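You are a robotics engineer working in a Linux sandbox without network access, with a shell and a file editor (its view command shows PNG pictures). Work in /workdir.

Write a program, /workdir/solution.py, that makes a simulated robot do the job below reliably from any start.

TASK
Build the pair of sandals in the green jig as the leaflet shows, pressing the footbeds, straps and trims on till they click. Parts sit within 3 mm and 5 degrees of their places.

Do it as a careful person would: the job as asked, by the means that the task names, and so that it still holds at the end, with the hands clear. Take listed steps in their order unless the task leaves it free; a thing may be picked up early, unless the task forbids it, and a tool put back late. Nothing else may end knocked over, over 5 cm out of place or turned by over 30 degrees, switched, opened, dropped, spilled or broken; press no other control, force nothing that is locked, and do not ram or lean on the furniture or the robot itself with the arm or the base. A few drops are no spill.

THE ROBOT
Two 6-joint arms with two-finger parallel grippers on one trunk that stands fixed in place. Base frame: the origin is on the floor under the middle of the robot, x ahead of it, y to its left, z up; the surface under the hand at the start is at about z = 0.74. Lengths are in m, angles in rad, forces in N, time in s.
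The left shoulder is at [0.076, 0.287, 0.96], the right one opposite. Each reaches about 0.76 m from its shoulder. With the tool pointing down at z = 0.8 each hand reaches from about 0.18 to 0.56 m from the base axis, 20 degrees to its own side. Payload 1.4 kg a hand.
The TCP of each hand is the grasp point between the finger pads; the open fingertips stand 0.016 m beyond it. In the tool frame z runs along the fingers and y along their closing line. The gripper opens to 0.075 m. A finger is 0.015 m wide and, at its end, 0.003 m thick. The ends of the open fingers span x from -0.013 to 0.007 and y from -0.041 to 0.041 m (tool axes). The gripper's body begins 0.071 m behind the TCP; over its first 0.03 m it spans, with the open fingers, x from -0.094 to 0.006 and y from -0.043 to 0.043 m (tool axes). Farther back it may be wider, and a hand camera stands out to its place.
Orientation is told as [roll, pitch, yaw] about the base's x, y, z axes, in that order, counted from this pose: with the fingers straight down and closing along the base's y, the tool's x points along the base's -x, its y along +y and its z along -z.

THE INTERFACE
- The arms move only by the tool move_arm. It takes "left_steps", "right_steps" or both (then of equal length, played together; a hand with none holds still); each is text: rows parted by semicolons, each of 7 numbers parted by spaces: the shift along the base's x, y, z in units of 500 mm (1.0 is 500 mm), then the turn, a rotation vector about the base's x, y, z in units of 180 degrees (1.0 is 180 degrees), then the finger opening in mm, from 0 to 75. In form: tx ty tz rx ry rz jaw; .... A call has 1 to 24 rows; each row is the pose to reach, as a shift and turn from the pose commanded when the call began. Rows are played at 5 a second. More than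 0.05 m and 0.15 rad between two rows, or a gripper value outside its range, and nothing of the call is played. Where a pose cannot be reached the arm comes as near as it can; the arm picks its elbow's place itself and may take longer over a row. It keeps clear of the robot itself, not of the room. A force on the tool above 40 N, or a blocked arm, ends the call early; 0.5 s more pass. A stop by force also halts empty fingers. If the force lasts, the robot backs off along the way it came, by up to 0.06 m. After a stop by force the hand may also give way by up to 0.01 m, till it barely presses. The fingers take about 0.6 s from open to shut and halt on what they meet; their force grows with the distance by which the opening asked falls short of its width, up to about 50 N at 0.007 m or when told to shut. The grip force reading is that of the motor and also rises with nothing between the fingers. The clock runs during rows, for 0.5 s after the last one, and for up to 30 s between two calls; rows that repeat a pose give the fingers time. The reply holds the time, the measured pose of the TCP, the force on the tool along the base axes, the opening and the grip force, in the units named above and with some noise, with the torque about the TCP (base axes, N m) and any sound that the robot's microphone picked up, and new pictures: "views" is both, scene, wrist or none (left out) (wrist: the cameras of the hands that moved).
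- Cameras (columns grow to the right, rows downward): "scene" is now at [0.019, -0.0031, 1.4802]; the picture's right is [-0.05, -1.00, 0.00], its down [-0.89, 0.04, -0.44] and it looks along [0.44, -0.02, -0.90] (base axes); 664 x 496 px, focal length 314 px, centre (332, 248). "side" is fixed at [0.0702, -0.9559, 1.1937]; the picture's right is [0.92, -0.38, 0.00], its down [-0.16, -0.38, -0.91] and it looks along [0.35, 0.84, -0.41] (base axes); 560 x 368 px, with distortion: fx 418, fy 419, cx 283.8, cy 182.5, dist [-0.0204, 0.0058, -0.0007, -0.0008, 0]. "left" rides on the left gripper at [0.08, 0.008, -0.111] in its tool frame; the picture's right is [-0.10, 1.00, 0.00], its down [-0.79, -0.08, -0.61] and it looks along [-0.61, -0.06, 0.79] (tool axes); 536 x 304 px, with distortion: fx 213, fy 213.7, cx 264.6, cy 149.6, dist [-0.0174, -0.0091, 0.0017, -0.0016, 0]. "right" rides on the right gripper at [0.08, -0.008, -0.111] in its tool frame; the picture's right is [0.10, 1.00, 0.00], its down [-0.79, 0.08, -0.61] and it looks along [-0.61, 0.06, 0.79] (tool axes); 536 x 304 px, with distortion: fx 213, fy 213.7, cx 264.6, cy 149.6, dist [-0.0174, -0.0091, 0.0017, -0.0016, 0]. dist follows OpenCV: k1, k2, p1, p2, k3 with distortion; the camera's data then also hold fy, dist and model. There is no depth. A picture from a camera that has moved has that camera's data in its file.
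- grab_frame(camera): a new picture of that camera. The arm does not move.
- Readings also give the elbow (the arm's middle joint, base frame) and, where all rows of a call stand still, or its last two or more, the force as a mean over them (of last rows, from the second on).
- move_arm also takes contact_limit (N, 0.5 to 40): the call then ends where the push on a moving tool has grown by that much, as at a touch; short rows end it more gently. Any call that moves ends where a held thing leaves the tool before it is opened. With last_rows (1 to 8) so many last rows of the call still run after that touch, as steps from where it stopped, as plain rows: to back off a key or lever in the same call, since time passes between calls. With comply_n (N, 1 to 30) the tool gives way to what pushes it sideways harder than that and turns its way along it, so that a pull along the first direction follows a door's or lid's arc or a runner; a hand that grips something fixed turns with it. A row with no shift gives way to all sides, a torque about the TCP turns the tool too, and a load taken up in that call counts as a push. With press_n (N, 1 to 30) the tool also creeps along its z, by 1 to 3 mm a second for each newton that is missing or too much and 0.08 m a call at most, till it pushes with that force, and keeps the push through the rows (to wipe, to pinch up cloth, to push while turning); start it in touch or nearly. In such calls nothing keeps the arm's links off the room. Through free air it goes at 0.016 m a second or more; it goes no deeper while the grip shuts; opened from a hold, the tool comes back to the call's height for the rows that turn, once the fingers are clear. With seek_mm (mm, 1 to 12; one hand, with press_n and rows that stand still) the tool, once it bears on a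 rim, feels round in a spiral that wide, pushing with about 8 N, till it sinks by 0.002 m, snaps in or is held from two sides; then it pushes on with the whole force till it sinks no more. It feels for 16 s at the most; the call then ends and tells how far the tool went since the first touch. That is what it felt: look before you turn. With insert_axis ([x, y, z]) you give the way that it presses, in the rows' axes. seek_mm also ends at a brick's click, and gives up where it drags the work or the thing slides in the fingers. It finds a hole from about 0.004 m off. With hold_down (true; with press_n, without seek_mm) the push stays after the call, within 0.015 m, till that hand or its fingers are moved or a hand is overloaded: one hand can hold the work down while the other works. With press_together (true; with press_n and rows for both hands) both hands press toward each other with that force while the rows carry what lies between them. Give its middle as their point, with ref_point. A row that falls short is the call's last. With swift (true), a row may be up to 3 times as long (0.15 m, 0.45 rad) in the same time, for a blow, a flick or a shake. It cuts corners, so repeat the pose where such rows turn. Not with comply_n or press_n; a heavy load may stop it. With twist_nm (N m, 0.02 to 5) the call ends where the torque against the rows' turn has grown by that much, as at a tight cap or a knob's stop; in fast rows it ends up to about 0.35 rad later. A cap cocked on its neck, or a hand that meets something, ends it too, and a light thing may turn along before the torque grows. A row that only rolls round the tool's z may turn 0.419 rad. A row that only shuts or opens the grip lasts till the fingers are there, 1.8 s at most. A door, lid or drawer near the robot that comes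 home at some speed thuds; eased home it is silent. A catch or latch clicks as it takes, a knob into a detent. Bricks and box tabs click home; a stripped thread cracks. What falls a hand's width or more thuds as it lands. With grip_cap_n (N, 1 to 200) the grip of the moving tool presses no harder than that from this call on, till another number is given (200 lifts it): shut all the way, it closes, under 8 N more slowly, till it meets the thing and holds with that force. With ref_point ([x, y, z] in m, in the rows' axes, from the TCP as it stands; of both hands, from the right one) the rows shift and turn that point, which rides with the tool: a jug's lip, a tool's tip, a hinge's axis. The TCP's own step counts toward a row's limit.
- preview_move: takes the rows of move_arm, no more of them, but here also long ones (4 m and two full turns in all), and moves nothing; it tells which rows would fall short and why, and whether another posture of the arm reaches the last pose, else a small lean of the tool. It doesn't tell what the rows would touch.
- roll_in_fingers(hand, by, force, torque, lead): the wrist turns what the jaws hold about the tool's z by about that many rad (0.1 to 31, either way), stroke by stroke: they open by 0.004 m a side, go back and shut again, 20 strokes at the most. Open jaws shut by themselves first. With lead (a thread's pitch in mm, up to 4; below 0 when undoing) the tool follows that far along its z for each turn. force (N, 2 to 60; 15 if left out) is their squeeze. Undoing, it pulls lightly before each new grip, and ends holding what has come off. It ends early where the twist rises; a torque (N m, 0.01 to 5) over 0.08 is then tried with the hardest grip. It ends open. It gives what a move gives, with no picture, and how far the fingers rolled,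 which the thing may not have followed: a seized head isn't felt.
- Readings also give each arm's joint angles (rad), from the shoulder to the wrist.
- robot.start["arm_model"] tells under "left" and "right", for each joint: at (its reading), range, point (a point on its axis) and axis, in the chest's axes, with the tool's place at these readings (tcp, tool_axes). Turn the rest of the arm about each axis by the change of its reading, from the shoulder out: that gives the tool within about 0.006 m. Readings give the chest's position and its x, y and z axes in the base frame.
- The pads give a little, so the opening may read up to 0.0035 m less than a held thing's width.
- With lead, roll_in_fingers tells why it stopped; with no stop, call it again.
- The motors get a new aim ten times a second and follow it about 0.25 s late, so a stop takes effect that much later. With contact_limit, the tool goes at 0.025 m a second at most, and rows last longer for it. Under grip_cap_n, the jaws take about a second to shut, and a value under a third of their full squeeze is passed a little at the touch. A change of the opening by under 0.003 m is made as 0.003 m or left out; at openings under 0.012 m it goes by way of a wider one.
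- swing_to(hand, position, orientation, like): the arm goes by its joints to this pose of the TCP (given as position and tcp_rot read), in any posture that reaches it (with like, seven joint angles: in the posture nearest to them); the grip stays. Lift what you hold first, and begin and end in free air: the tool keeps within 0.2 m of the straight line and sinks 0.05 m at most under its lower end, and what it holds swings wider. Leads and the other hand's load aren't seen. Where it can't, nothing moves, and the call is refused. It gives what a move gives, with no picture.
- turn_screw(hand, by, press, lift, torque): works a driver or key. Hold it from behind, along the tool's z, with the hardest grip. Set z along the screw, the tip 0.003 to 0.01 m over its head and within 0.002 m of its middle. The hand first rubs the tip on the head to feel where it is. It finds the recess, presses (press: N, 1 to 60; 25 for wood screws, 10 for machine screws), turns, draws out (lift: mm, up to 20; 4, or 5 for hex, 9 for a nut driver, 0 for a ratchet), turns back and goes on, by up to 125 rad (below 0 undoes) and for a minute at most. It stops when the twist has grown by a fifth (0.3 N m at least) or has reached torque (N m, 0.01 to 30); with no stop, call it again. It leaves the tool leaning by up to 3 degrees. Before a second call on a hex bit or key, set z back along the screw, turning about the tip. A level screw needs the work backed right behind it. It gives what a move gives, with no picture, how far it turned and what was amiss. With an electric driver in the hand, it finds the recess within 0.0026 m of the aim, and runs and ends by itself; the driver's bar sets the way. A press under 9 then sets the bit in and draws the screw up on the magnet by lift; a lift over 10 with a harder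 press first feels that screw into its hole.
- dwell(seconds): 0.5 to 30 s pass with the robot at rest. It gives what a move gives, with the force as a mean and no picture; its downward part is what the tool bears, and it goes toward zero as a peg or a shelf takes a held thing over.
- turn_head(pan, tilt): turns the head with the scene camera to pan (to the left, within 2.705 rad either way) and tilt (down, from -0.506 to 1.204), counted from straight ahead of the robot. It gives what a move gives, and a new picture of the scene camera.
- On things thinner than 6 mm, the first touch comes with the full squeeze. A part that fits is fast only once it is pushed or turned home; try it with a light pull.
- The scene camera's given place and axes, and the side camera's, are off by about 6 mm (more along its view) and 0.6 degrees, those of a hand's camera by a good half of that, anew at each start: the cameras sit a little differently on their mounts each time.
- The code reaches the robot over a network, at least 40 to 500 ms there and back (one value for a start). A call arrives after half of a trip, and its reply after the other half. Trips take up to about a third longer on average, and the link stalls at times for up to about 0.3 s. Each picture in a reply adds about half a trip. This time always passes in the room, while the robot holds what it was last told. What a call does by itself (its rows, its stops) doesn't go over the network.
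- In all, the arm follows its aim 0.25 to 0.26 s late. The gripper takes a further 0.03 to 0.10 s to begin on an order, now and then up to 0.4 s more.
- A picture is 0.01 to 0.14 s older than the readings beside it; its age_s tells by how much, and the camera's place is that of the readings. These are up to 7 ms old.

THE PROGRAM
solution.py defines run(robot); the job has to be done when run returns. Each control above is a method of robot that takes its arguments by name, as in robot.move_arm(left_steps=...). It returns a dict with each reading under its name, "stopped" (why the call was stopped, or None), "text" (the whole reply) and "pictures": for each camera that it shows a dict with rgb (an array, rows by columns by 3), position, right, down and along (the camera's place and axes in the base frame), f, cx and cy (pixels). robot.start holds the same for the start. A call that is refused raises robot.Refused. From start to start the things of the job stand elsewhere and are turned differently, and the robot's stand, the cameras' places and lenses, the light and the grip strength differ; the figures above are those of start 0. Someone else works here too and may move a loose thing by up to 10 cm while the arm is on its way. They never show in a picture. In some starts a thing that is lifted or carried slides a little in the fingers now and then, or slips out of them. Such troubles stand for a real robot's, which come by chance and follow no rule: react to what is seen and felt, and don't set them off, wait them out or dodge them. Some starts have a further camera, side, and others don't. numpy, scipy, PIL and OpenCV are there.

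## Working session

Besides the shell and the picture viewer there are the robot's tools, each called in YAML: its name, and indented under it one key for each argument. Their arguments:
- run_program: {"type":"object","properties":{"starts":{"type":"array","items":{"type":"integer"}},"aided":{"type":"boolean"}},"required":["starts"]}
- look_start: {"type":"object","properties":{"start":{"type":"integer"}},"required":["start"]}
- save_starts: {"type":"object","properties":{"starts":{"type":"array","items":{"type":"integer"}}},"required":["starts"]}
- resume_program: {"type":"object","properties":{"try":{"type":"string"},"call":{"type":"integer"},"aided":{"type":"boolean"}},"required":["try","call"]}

Start 0 reads:
clock: 0.0
left_position: [0.2507, 0.1089, 1.0232]
left_tcp_rot: [-0.003, 0.002, 0.0]
left_contact_force: [0.0, -1.1, -0.1]
left_moment: [-0.01, 0.02, 0.01]
left_grip_width: 0.0751
left_finger_force: 0.2
left_joint angles: [0.681, 0.127, 0.0, 1.518, 1.496, 1.567, 0.682]
left_elbow: [0.101, 0.2661, 1.2221]
right_position: [0.3045, -0.1373, 1.0175]
right_tcp_rot: [-0.005, 0.002, 0.004]
right_contact_force: [0.1, 0.4, -0.1]
right_moment: [-0.01, 0.02, 0.02]
right_grip_width: 0.0751
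right_finger_force: 0.1
right_joint angles: [0.517, 0.244, 0.0, 1.401, 1.501, 1.576, 0.513]
right_elbow: [0.1331, -0.2588, 1.216]
chest position: [-0.0001, -0.0001, 0.9598]
chest axes: [[1.0, 0.0, 0.0], [0.0, 1.0, 0.0], [0.0, 0.0, 1.0]]
head pan, tilt: [-0.047, 1.11]
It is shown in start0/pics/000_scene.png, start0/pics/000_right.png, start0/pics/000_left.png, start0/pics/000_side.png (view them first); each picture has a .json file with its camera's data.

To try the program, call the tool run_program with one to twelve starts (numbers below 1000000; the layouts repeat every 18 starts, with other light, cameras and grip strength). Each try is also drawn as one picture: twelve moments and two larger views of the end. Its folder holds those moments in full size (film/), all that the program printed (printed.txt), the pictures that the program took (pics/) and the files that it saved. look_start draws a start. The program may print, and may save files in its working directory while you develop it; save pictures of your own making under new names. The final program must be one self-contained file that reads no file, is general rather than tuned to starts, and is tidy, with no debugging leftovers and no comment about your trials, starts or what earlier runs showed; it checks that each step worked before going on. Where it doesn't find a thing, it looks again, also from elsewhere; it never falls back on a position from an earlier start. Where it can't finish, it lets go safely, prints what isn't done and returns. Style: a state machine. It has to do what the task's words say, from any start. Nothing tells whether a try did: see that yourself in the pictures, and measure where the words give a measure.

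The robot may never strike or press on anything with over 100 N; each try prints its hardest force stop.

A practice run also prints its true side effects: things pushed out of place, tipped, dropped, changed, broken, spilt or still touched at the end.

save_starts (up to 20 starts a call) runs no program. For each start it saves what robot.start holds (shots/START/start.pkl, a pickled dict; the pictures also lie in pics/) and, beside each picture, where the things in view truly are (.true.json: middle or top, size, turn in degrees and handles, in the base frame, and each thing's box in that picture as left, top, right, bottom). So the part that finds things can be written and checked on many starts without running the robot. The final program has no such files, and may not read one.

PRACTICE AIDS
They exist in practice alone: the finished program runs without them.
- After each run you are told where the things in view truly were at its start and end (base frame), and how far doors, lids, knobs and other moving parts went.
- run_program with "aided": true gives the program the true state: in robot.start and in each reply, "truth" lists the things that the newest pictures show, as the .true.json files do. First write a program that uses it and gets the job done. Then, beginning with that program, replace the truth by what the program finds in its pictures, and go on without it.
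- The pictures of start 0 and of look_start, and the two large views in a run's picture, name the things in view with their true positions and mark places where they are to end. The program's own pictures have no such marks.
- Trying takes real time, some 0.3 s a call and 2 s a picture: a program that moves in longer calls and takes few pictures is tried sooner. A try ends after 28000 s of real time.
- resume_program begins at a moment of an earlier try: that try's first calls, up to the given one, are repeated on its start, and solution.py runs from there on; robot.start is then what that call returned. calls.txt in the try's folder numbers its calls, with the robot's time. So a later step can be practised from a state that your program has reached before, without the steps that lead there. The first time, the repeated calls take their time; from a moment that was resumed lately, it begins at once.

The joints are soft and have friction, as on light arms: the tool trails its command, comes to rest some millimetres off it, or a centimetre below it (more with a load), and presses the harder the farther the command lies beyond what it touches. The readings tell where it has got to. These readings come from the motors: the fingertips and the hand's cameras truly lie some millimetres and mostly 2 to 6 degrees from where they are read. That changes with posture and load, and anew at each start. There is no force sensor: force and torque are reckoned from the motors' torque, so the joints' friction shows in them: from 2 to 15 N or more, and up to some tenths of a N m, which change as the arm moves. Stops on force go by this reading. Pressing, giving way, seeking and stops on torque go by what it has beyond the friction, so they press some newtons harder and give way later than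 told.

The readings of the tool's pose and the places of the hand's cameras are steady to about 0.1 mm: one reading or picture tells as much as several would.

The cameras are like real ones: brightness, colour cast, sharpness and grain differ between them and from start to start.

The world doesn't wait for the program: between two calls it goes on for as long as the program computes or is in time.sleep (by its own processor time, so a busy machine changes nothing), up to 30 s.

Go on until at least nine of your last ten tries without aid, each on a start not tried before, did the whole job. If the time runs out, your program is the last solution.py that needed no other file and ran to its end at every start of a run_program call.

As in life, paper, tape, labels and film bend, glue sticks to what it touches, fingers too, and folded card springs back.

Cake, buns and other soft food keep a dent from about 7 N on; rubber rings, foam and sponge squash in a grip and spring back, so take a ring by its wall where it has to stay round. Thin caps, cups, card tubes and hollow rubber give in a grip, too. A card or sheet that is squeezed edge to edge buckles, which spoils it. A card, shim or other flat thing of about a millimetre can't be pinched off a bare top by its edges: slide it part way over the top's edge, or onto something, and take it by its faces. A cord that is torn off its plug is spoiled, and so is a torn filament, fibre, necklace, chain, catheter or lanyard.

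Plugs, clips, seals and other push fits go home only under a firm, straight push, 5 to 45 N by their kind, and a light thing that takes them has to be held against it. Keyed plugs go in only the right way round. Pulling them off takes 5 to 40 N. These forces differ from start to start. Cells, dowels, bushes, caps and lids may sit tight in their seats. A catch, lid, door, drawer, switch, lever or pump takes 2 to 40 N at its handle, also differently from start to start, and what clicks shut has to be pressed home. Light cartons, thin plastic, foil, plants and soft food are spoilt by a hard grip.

```bash
cd /workdir; ls -laR . | head -50; nproc; free -g; python3 -c "import cv2, scipy, numpy; print(cv2.__version__, scipy.__version__, numpy.__version__)"; cat start0/pics/*.json
```

```text
.:
total 16
drwxr-xr-x  4 agent agent 4096 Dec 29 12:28 .
drwxr-xr-x 22 root  root  4096 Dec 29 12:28 ..
drwxr-xr-x  2 agent agent 4096 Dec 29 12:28 pics
drwxr-xr-x  3 agent agent 4096 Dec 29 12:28 start0

./pics:
total 8
drwxr-xr-x 2 agent agent 4096 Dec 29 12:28 .
drwxr-xr-x 4 agent agent 4096 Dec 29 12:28 ..

./start0:
total 12
drwxr-xr-x 3 agent agent 4096 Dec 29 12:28 .
drwxr-xr-x 4 agent agent 4096 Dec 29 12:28 ..
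drwxr-xr-x 2 agent agent 4096 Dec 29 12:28 pics

./start0/pics:
total 1460
drwxr-xr-x 2 agent agent   4096 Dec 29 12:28 .
drwxr-xr-x 3 agent agent   4096 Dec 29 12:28 ..
-rw-r--r-- 1 agent agent    280 Jan  1  1970 000_left.json
-rw-r--r-- 1 agent agent 263572 Jan  1  1970 000_left.png
-rw-r--r-- 1 agent agent    280 Jan  1  1970 000_right.json
-rw-r--r-- 1 agent agent 280112 Jan  1  1970 000_right.png
-rw-r--r-- 1 agent agent    199 Jan  1  1970 000_scene.json
-rw-r--r-- 1 agent agent 525716 Jan  1  1970 000_scene.png
-rw-r--r-- 1 agent agent    278 Jan  1  1970 000_side.json
-rw-r--r-- 1 agent agent 392886 Jan  1  1970 000_side.png
2
               total        used        free      shared  buff/cache   available
Mem:               3           0           3           0           0           3
Swap:              0           0           0
4.12.0 1.16.1 2.3.5
{"position": [0.1703, 0.1176, 1.1338], "right": [0.0966, 0.9953, -0.0037], "down": [0.7872, -0.0741, 0.6122], "along": [0.6091, -0.0621, -0.7906], "f": 213.0, "cx": 264.6, "cy": 149.6, "fy": 213.7, "dist": [-0.0174, -0.0091, 0.0017, -0.0016, 0], "model": "radial", "age_s": 0.023}{"position": [0.2237, -0.1444, 1.1282], "right": [-0.1012, 0.9948, -0.0058], "down": [0.7871, 0.0837, 0.6111], "along": [0.6085, 0.0573, -0.7915], "f": 213.0, "cx": 264.6, "cy": 149.6, "fy": 213.7, "dist": [-0.0174, -0.0091, 0.0017, -0.0016, 0], "model": "radial", "age_s": 0.039}{"position": [0.019, -0.0031, 1.4802], "right": [-0.0475, -0.9989, 0.0], "down": [-0.8948, 0.0426, -0.4444], "along": [0.4439, -0.0211, -0.8958], "f": 313.8, "cx": 332.0, "cy": 248.0, "age_s": 0.047}{"position": [0.0702, -0.9559, 1.1937], "right": [0.9248, -0.3804, 0.0], "down": [-0.157, -0.3817, -0.9109], "along": [0.3465, 0.8424, -0.4127], "f": 418.0, "cx": 283.8, "cy":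 182.5, "fy": 419.0, "dist": [-0.0204, 0.0058, -0.0007, -0.0008, 0], "model": "radial", "age_s": 0.035}
```

View /workdir/start0/pics/000_scene.png

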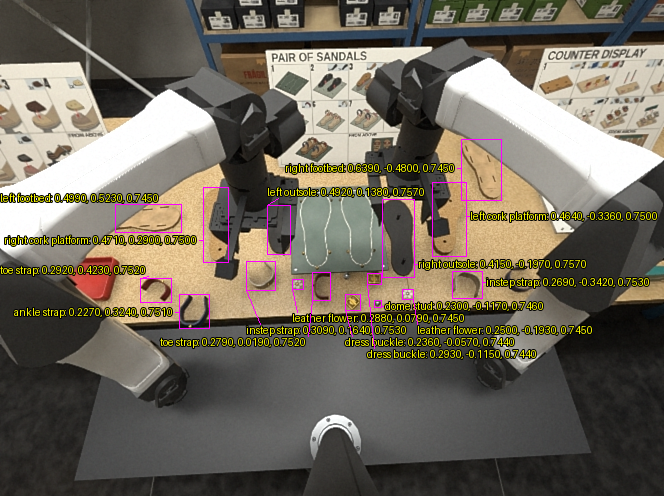

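View /workdir/start0/pics/000_right.png

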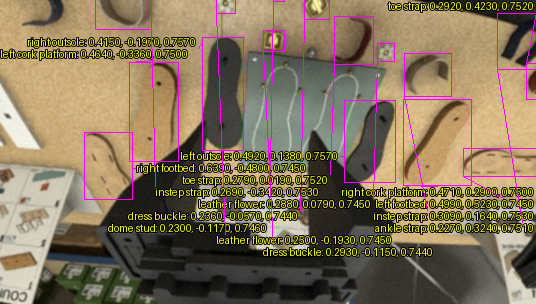

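View /workdir/start0/pics/000_left.png

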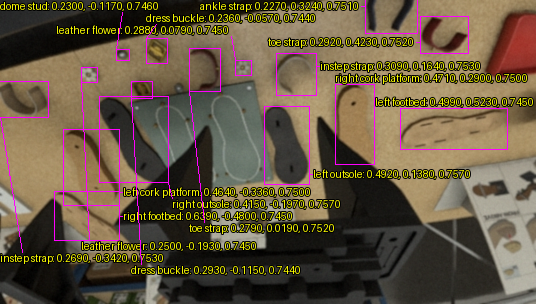

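View /workdir/start0/pics/000_side.png

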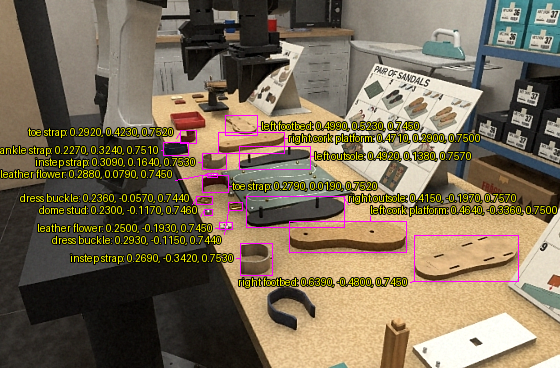

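save_starts:
  starts: [0,1,2,3,4,5,6,7,8,9,10,11,12,13,14,15,16,17]

```text
shots/0: start.pkl, pics/000_scene.true.json, pics/000_right.true.json, pics/000_left.true.json, pics/000_side.true.json
shots/1: start.pkl, pics/000_scene.true.json, pics/000_right.true.json, pics/000_left.true.json, pics/000_side.true.json
shots/2: start.pkl, pics/000_scene.true.json, pics/000_right.true.json, pics/000_left.true.json, pics/000_side.true.json
shots/3: start.pkl, pics/000_scene.true.json, pics/000_right.true.json, pics/000_left.true.json, pics/000_side.true.json
shots/4: start.pkl, pics/000_scene.true.json, pics/000_right.true.json, pics/000_left.true.json, pics/000_side.true.json
shots/5: start.pkl, pics/000_scene.true.json, pics/000_right.true.json, pics/000_left.true.json, pics/000_side.true.json
shots/6: start.pkl, pics/000_scene.true.json, pics/000_right.true.json, pics/000_left.true.json, pics/000_side.true.json
shots/7: start.pkl, pics/000_scene.true.json, pics/000_right.true.json, pics/000_left.true.json, pics/000_side.true.json
shots/8: start.pkl, pics/000_scene.true.json, pics/000_right.true.json, pics/000_left.true.json, pics/000_side.true.json
shots/9: start.pkl, pics/000_scene.true.json, pics/000_right.true.json, pics/000_left.true.json, pics/000_side.true.json
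shots/10: start.pkl, pics/000_scene.true.json, pics/000_right.true.json, pics/000_left.true.json, pics/000_side.true.json
shots/11: start.pkl, pics/000_scene.true.json, pics/000_right.true.json, pics/000_left.true.json, pics/000_side.true.json
shots/12: start.pkl, pics/000_scene.true.json, pics/000_right.true.json, pics/000_left.true.json, pics/000_side.true.json
shots/13: start.pkl, pics/000_scene.true.json, pics/000_right.true.json, pics/000_left.true.json, pics/000_side.true.json
shots/14: start.pkl, pics/000_scene.true.json, pics/000_right.true.json, pics/000_left.true.json, pics/000_side.true.json
shots/15: start.pkl, pics/000_scene.true.json, pics/000_right.true.json, pics/000_left.true.json, pics/000_side.true.json
shots/16: start.pkl, pics/000_scene.true.json, pics/000_right.true.json, pics/000_left.true.json, pics/000_side.true.json
shots/17: start.pkl, pics/000_scene.true.json, pics/000_right.true.json, pics/000_left.true.json, pics/000_side.true.json
```

look_start:
  start: 1

```text
clock: 0.0
left_position: [0.3545, 0.1739, 0.9566]
left_tcp_rot: [-0.005, 0.003, 0.0]
left_contact_force: [-0.2, -0.5, 0.0]
left_moment: [0.02, -0.02, 0.0]
left_grip_width: 0.075
left_finger_force: 0.0
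left_joint angles: [0.354, 0.346, 0.0, 1.511, 1.286, 1.564, 0.354]
left_elbow: [0.163, 0.262, 1.2079]
right_position: [0.3126, -0.1161, 0.9573]
right_tcp_rot: [0.005, 0.003, 0.002]
right_contact_force: [-0.5, 0.4, 0.1]
right_moment: [0.02, 0.0, 0.01]
right_grip_width: 0.075
right_finger_force: 0.1
right_joint angles: [0.553, 0.295, 0.0, 1.576, 1.271, 1.566, 0.552]
right_elbow: [0.142, -0.2492, 1.2129]
chest position: [0.0001, -0.0001, 0.9599]
chest axes: [[1.0, 0.0, 0.0], [0.0, 1.0, 0.0], [0.0, 0.0, 1.0]]
head pan, tilt: [0.005, 1.025]
pictures: runs/002_start1/pics/000_scene.png, runs/002_start1/pics/000_right.png, runs/002_start1/pics/000_left.png, runs/002_start1/pics/000_side.png
```

```bash
cd /workdir; ls shots/0 shots/0/pics; cat shots/0/pics/000_scene.true.json; echo; python3 -c "
import pickle
d=pickle.load(open('shots/0/start.pkl','rb'))
for k,v in d.items():
    if k=='pictures':
        for c,p in v.items(): print(c,{a:(b if a!='rgb' else b.shape) for a,b in p.items()})
    else: print(k,repr(v))
"
```

```text
shots/0:
pics
start.pkl

shots/0/pics:
000_left.json
000_left.png
000_left.true.json
000_right.json
000_right.png
000_right.true.json
000_scene.json
000_scene.png
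000_scene.true.json
000_side.json
000_side.png
000_side.true.json
{"time_s": 0.0, "things": [{"name": "left outsole", "centre": [0.492, 0.138, 0.757], "size": [0.086, 0.235, 0.035], "yaw": -82.0, "tilt": 0, "foot_top_z": [0.74, 0.775], "box": [267, 205, 290, 254]}, {"name": "left cork platform", "centre": [0.464, -0.336, 0.75], "size": [0.086, 0.235, 0.02], "yaw": -108.0, "tilt": 0, "foot_top_z": [0.74, 0.76], "box": [432, 182, 466, 256]}, {"name": "right outsole", "centre": [0.415, -0.197, 0.757], "size": [0.086, 0.235, 0.035], "yaw": -93.0, "tilt": 0, "foot_top_z": [0.74, 0.775], "box": [382, 199, 414, 277]}, {"name": "right cork platform", "centre": [0.471, 0.29, 0.75], "size": [0.086, 0.235, 0.02], "yaw": -82.0, "tilt": 0, "foot_top_z": [0.74, 0.76], "box": [203, 187, 228, 262]}, {"name": "left footbed", "centre": [0.499, 0.523, 0.745], "size": [0.086, 0.235, 0.011], "yaw": -177.0, "tilt": 0, "foot_top_z": [0.74, 0.751], "box": [115, 204, 181, 232]}, {"name": "toe strap", "centre": [0.292, 0.423, 0.752], "size": [0.065, 0.024, 0.042], "yaw": 61.0, "tilt": 90, "foot_top_z": [0.74, 0.764], "box": [140, 278, 171, 302]}, {"name": "leather flower", "centre": [0.288, 0.079, 0.745], "size": [0.027, 0.027, 0.01], "yaw": 137.0, "tilt": 0, "foot_top_z": [0.74, 0.749], "box": [292, 279, 303, 289]}, {"name": "instep strap", "centre": [0.309, 0.164, 0.753], "size": [0.063, 0.026, 0.058], "yaw": -52.0, "tilt": 90, "foot_top_z": [0.74, 0.766], "box": [246, 261, 275, 290]}, {"name": "dress buckle", "centre": [0.236, -0.057, 0.744], "size": [0.034, 0.029, 0.009], "yaw": -48.0, "tilt": 0, "foot_top_z": [0.74, 0.749], "box": [345, 294, 360, 310]}, {"name": "ankle strap", "centre": [0.227, 0.324, 0.751], "size": [0.062, 0.022, 0.076], "yaw": -97.0, "tilt": 90, "foot_top_z": [0.74, 0.762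], "box": [179, 294, 209, 328]}, {"name": "dome stud", "centre": [0.23, -0.117, 0.746], "size": [0.016, 0.016, 0.012], "yaw": 153.0, "tilt": 0, "foot_top_z": [0.74, 0.752], "box": [374, 300, 381, 307]}, {"name": "right footbed", "centre": [0.639, -0.48, 0.745], "size": [0.086, 0.235, 0.011], "yaw": -88.0, "tilt": 0, "foot_top_z": [0.74, 0.751], "box": [461, 139, 501, 200]}, {"name": "toe strap", "centre": [0.279, 0.019, 0.752], "size": [0.065, 0.024, 0.042], "yaw": 174.0, "tilt": 90, "foot_top_z": [0.74, 0.764], "box": [312, 272, 330, 300]}, {"name": "leather flower", "centre": [0.25, -0.193, 0.745], "size": [0.027, 0.027, 0.01], "yaw": -96.0, "tilt": 0, "foot_top_z": [0.74, 0.749], "box": [402, 289, 413, 299]}, {"name": "instep strap", "centre": [0.269, -0.342, 0.753], "size": [0.063, 0.026, 0.058], "yaw": 71.0, "tilt": 90, "foot_top_z": [0.74, 0.766], "box": [452, 271, 482, 298]}, {"name": "dress buckle", "centre": [0.293, -0.115, 0.744], "size": [0.034, 0.029, 0.009], "yaw": 89.0, "tilt": 0, "foot_top_z": [0.74, 0.749], "box": [367, 273, 381, 284]}]}
stopped None
text 'clock: 0.0\nleft_position: [0.2507, 0.1089, 1.0232]\nleft_tcp_rot: [-0.003, 0.002, 0.0]\nleft_contact_force: [0.0, -1.1, -0.1]\nleft_moment: [-0.01, 0.02, 0.01]\nleft_grip_width: 0.0751\nleft_finger_force: 0.2\nleft_joint angles: [0.681, 0.127, 0.0, 1.518, 1.496, 1.567, 0.682]\nleft_elbow: [0.101, 0.2661, 1.2221]\nright_position: [0.3045, -0.1373, 1.0175]\nright_tcp_rot: [-0.005, 0.002, 0.004]\nright_contact_force: [0.1, 0.4, -0.1]\nright_moment: [-0.01, 0.02, 0.02]\nright_grip_width: 0.0751\nright_finger_force: 0.1\nright_joint angles: [0.517, 0.244, 0.0, 1.401, 1.501, 1.576, 0.513]\nright_elbow: [0.1331, -0.2588, 1.216]\nchest position: [-0.0001, -0.0001, 0.9598]\nchest axes: [[1.0, 0.0, 0.0], [0.0, 1.0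, 0.0], [0.0, 0.0, 1.0]]\nhead pan, tilt: [-0.047, 1.11]'
clock 0.0
left_position [0.2507, 0.1089, 1.0232]
left_tcp_rot [-0.003, 0.002, 0.0]
left_contact_force [0.0, -1.1, -0.1]
left_moment [-0.01, 0.02, 0.01]
left_grip_width 0.0751
left_finger_force 0.2
left_joint angles [0.681, 0.127, 0.0, 1.518, 1.496, 1.567, 0.682]
left_elbow [0.101, 0.2661, 1.2221]
right_position [0.3045, -0.1373, 1.0175]
right_tcp_rot [-0.005, 0.002, 0.004]
right_contact_force [0.1, 0.4, -0.1]
right_moment [-0.01, 0.02, 0.02]
right_grip_width 0.0751
right_finger_force 0.1
right_joint angles [0.517, 0.244, 0.0, 1.401, 1.501, 1.576, 0.513]
right_elbow [0.1331, -0.2588, 1.216]
chest position [-0.0001, -0.0001, 0.9598]
chest axes [[1.0, 0.0, 0.0], [0.0, 1.0, 0.0], [0.0, 0.0, 1.0]]
head pan, tilt [-0.047, 1.11]
scene {'position': array([ 0.019 , -0.0031,  1.4802]), 'right': array([-0.0475, -0.9989,  0.    ]), 'down': array([-0.8948,  0.0426, -0.4444]), 'along': array([ 0.4439, -0.0211, -0.8958]), 'f': 313.8, 'cx': 332.0, 'cy': 248.0, 'age_s': 0.047, 'rgb': (496, 664, 3)}
right {'position': array([ 0.2237, -0.1444,  1.1282]), 'right': array([-0.1012,  0.9948, -0.0058]), 'down': array([0.7871, 0.0837, 0.6111]), 'along': array([ 0.6085,  0.0573, -0.7915]), 'f': 213.0, 'cx': 264.6, 'cy': 149.6, 'fy': 213.7, 'dist': array([-0.0174, -0.0091,  0.0017, -0.0016,  0.    ]), 'model': 'radial', 'age_s': 0.039, 'rgb': (304, 536, 3)}
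left {'position': array([0.1703, 0.1176, 1.1338]), 'right': array([ 0.0966,  0.9953, -0.0037]), 'down': array([ 0.7872, -0.0741,  0.6122]), 'along': array([ 0.6091, -0.0621, -0.7906]), 'f': 213.0, 'cx': 264.6, 'cy': 149.6, 'fy': 213.7, 'dist': array([-0.0174, -0.0091,  0.0017, -0.0016,  0.    ]), 'model': 'radial', 'age_s': 0.023, 'rgb': (304, 536, 3)}
side {'position': array([ 0.0702, -0.9559,  1.1937]), 'right': array([ 0.9248, -0.3804,  0.    ]), 'down': array([-0.157 , -0.3817, -0.9109]), 'along': array([ 0.3465,  0.8424, -0.4127]), 'f': 418.0, 'cx': 283.8, 'cy': 182.5, 'fy': 419.0, 'dist': array([-0.0204,  0.0058, -0.0007, -0.0008,  0.    ]), 'model': 'radial', 'age_s': 0.035, 'rgb': (368, 560, 3)}
arm_model {'left': {'at': [0.68103, 0.12689, 0.0, 1.51826, 1.49505, 1.56713, 0.68173], 'range': [[-2.58309, 3.01942], [-1.53589, 2.05949], [0.0, 0.0], [0.03491, 3.05433], [-1.53589, 1.53589], [0.03491, 3.10669], [-2.05949, 2.05949]], 'point': [[0.06, 0.3, -0.0409], [0.0755, 0.2874, 0.0], [0.0755, 0.2874, 0.0], [0.1015, 0.2664, 0.2619], [0.2948, 0.1097, 0.3035], [0.3255, 0.0848, 0.2296], [0.2948, 0.1095, 0.1942]], 'axis': [[0.0, 0.0, -1.0], [0.6296, 0.7769, 0.0], [0.0, 0.0, 0.0], [0.6296, 0.7769, 0.0], [0.6296, 0.7769, 0.0], [0.7769, -0.6296, 0.0014], [0.0012, 0.0038, 1.0]], 'slides': [False, False, False, False, False, False, False], 'tcp': [0.2506, 0.109, 0.0633], 'tool_axes': [[-1.0, -0.0006, 0.0012], [-0.0006, 1.0, -0.0038], [-0.0012, -0.0038, -1.0]]}, 'right': {'at': [0.51627, 0.24365, 0.0, 1.40202, 1.50046, 1.57516, 0.51295], 'range': [[-2.58309, 3.01942], [-1.53589, 2.05949], [0.0, 0.0], [0.03491, 3.05433], [-1.53589, 1.53589], [0.03491, 3.10669], [-2.05949, 2.05949]], 'point': [[0.06, -0.3, -0.0409], [0.0774, -0.2901, 0.0], [0.0774, -0.2901, 0.0], [0.1328, -0.2587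, 0.2562], [0.3491, -0.1359, 0.2977], [0.3832, -0.1166, 0.2236], [0.3488, -0.1363, 0.1884]], 'axis': [[0.0, 0.0, 1.0], [-0.4936, 0.8697, 0.0], [0.0, 0.0, 0.0], [-0.4936, 0.8697, 0.0], [-0.4936, 0.8697, 0.0], [-0.8697, -0.4936, 0.0044], [-0.0016, -0.006, -1.0]], 'slides': [False, False, False, False, False, False, False], 'tcp': [0.3046, -0.1372, 0.0575], 'tool_axes': [[-1.0, -0.0032, 0.0017], [-0.0033, 1.0, -0.006], [-0.0016, -0.006, -1.0]]}}
```

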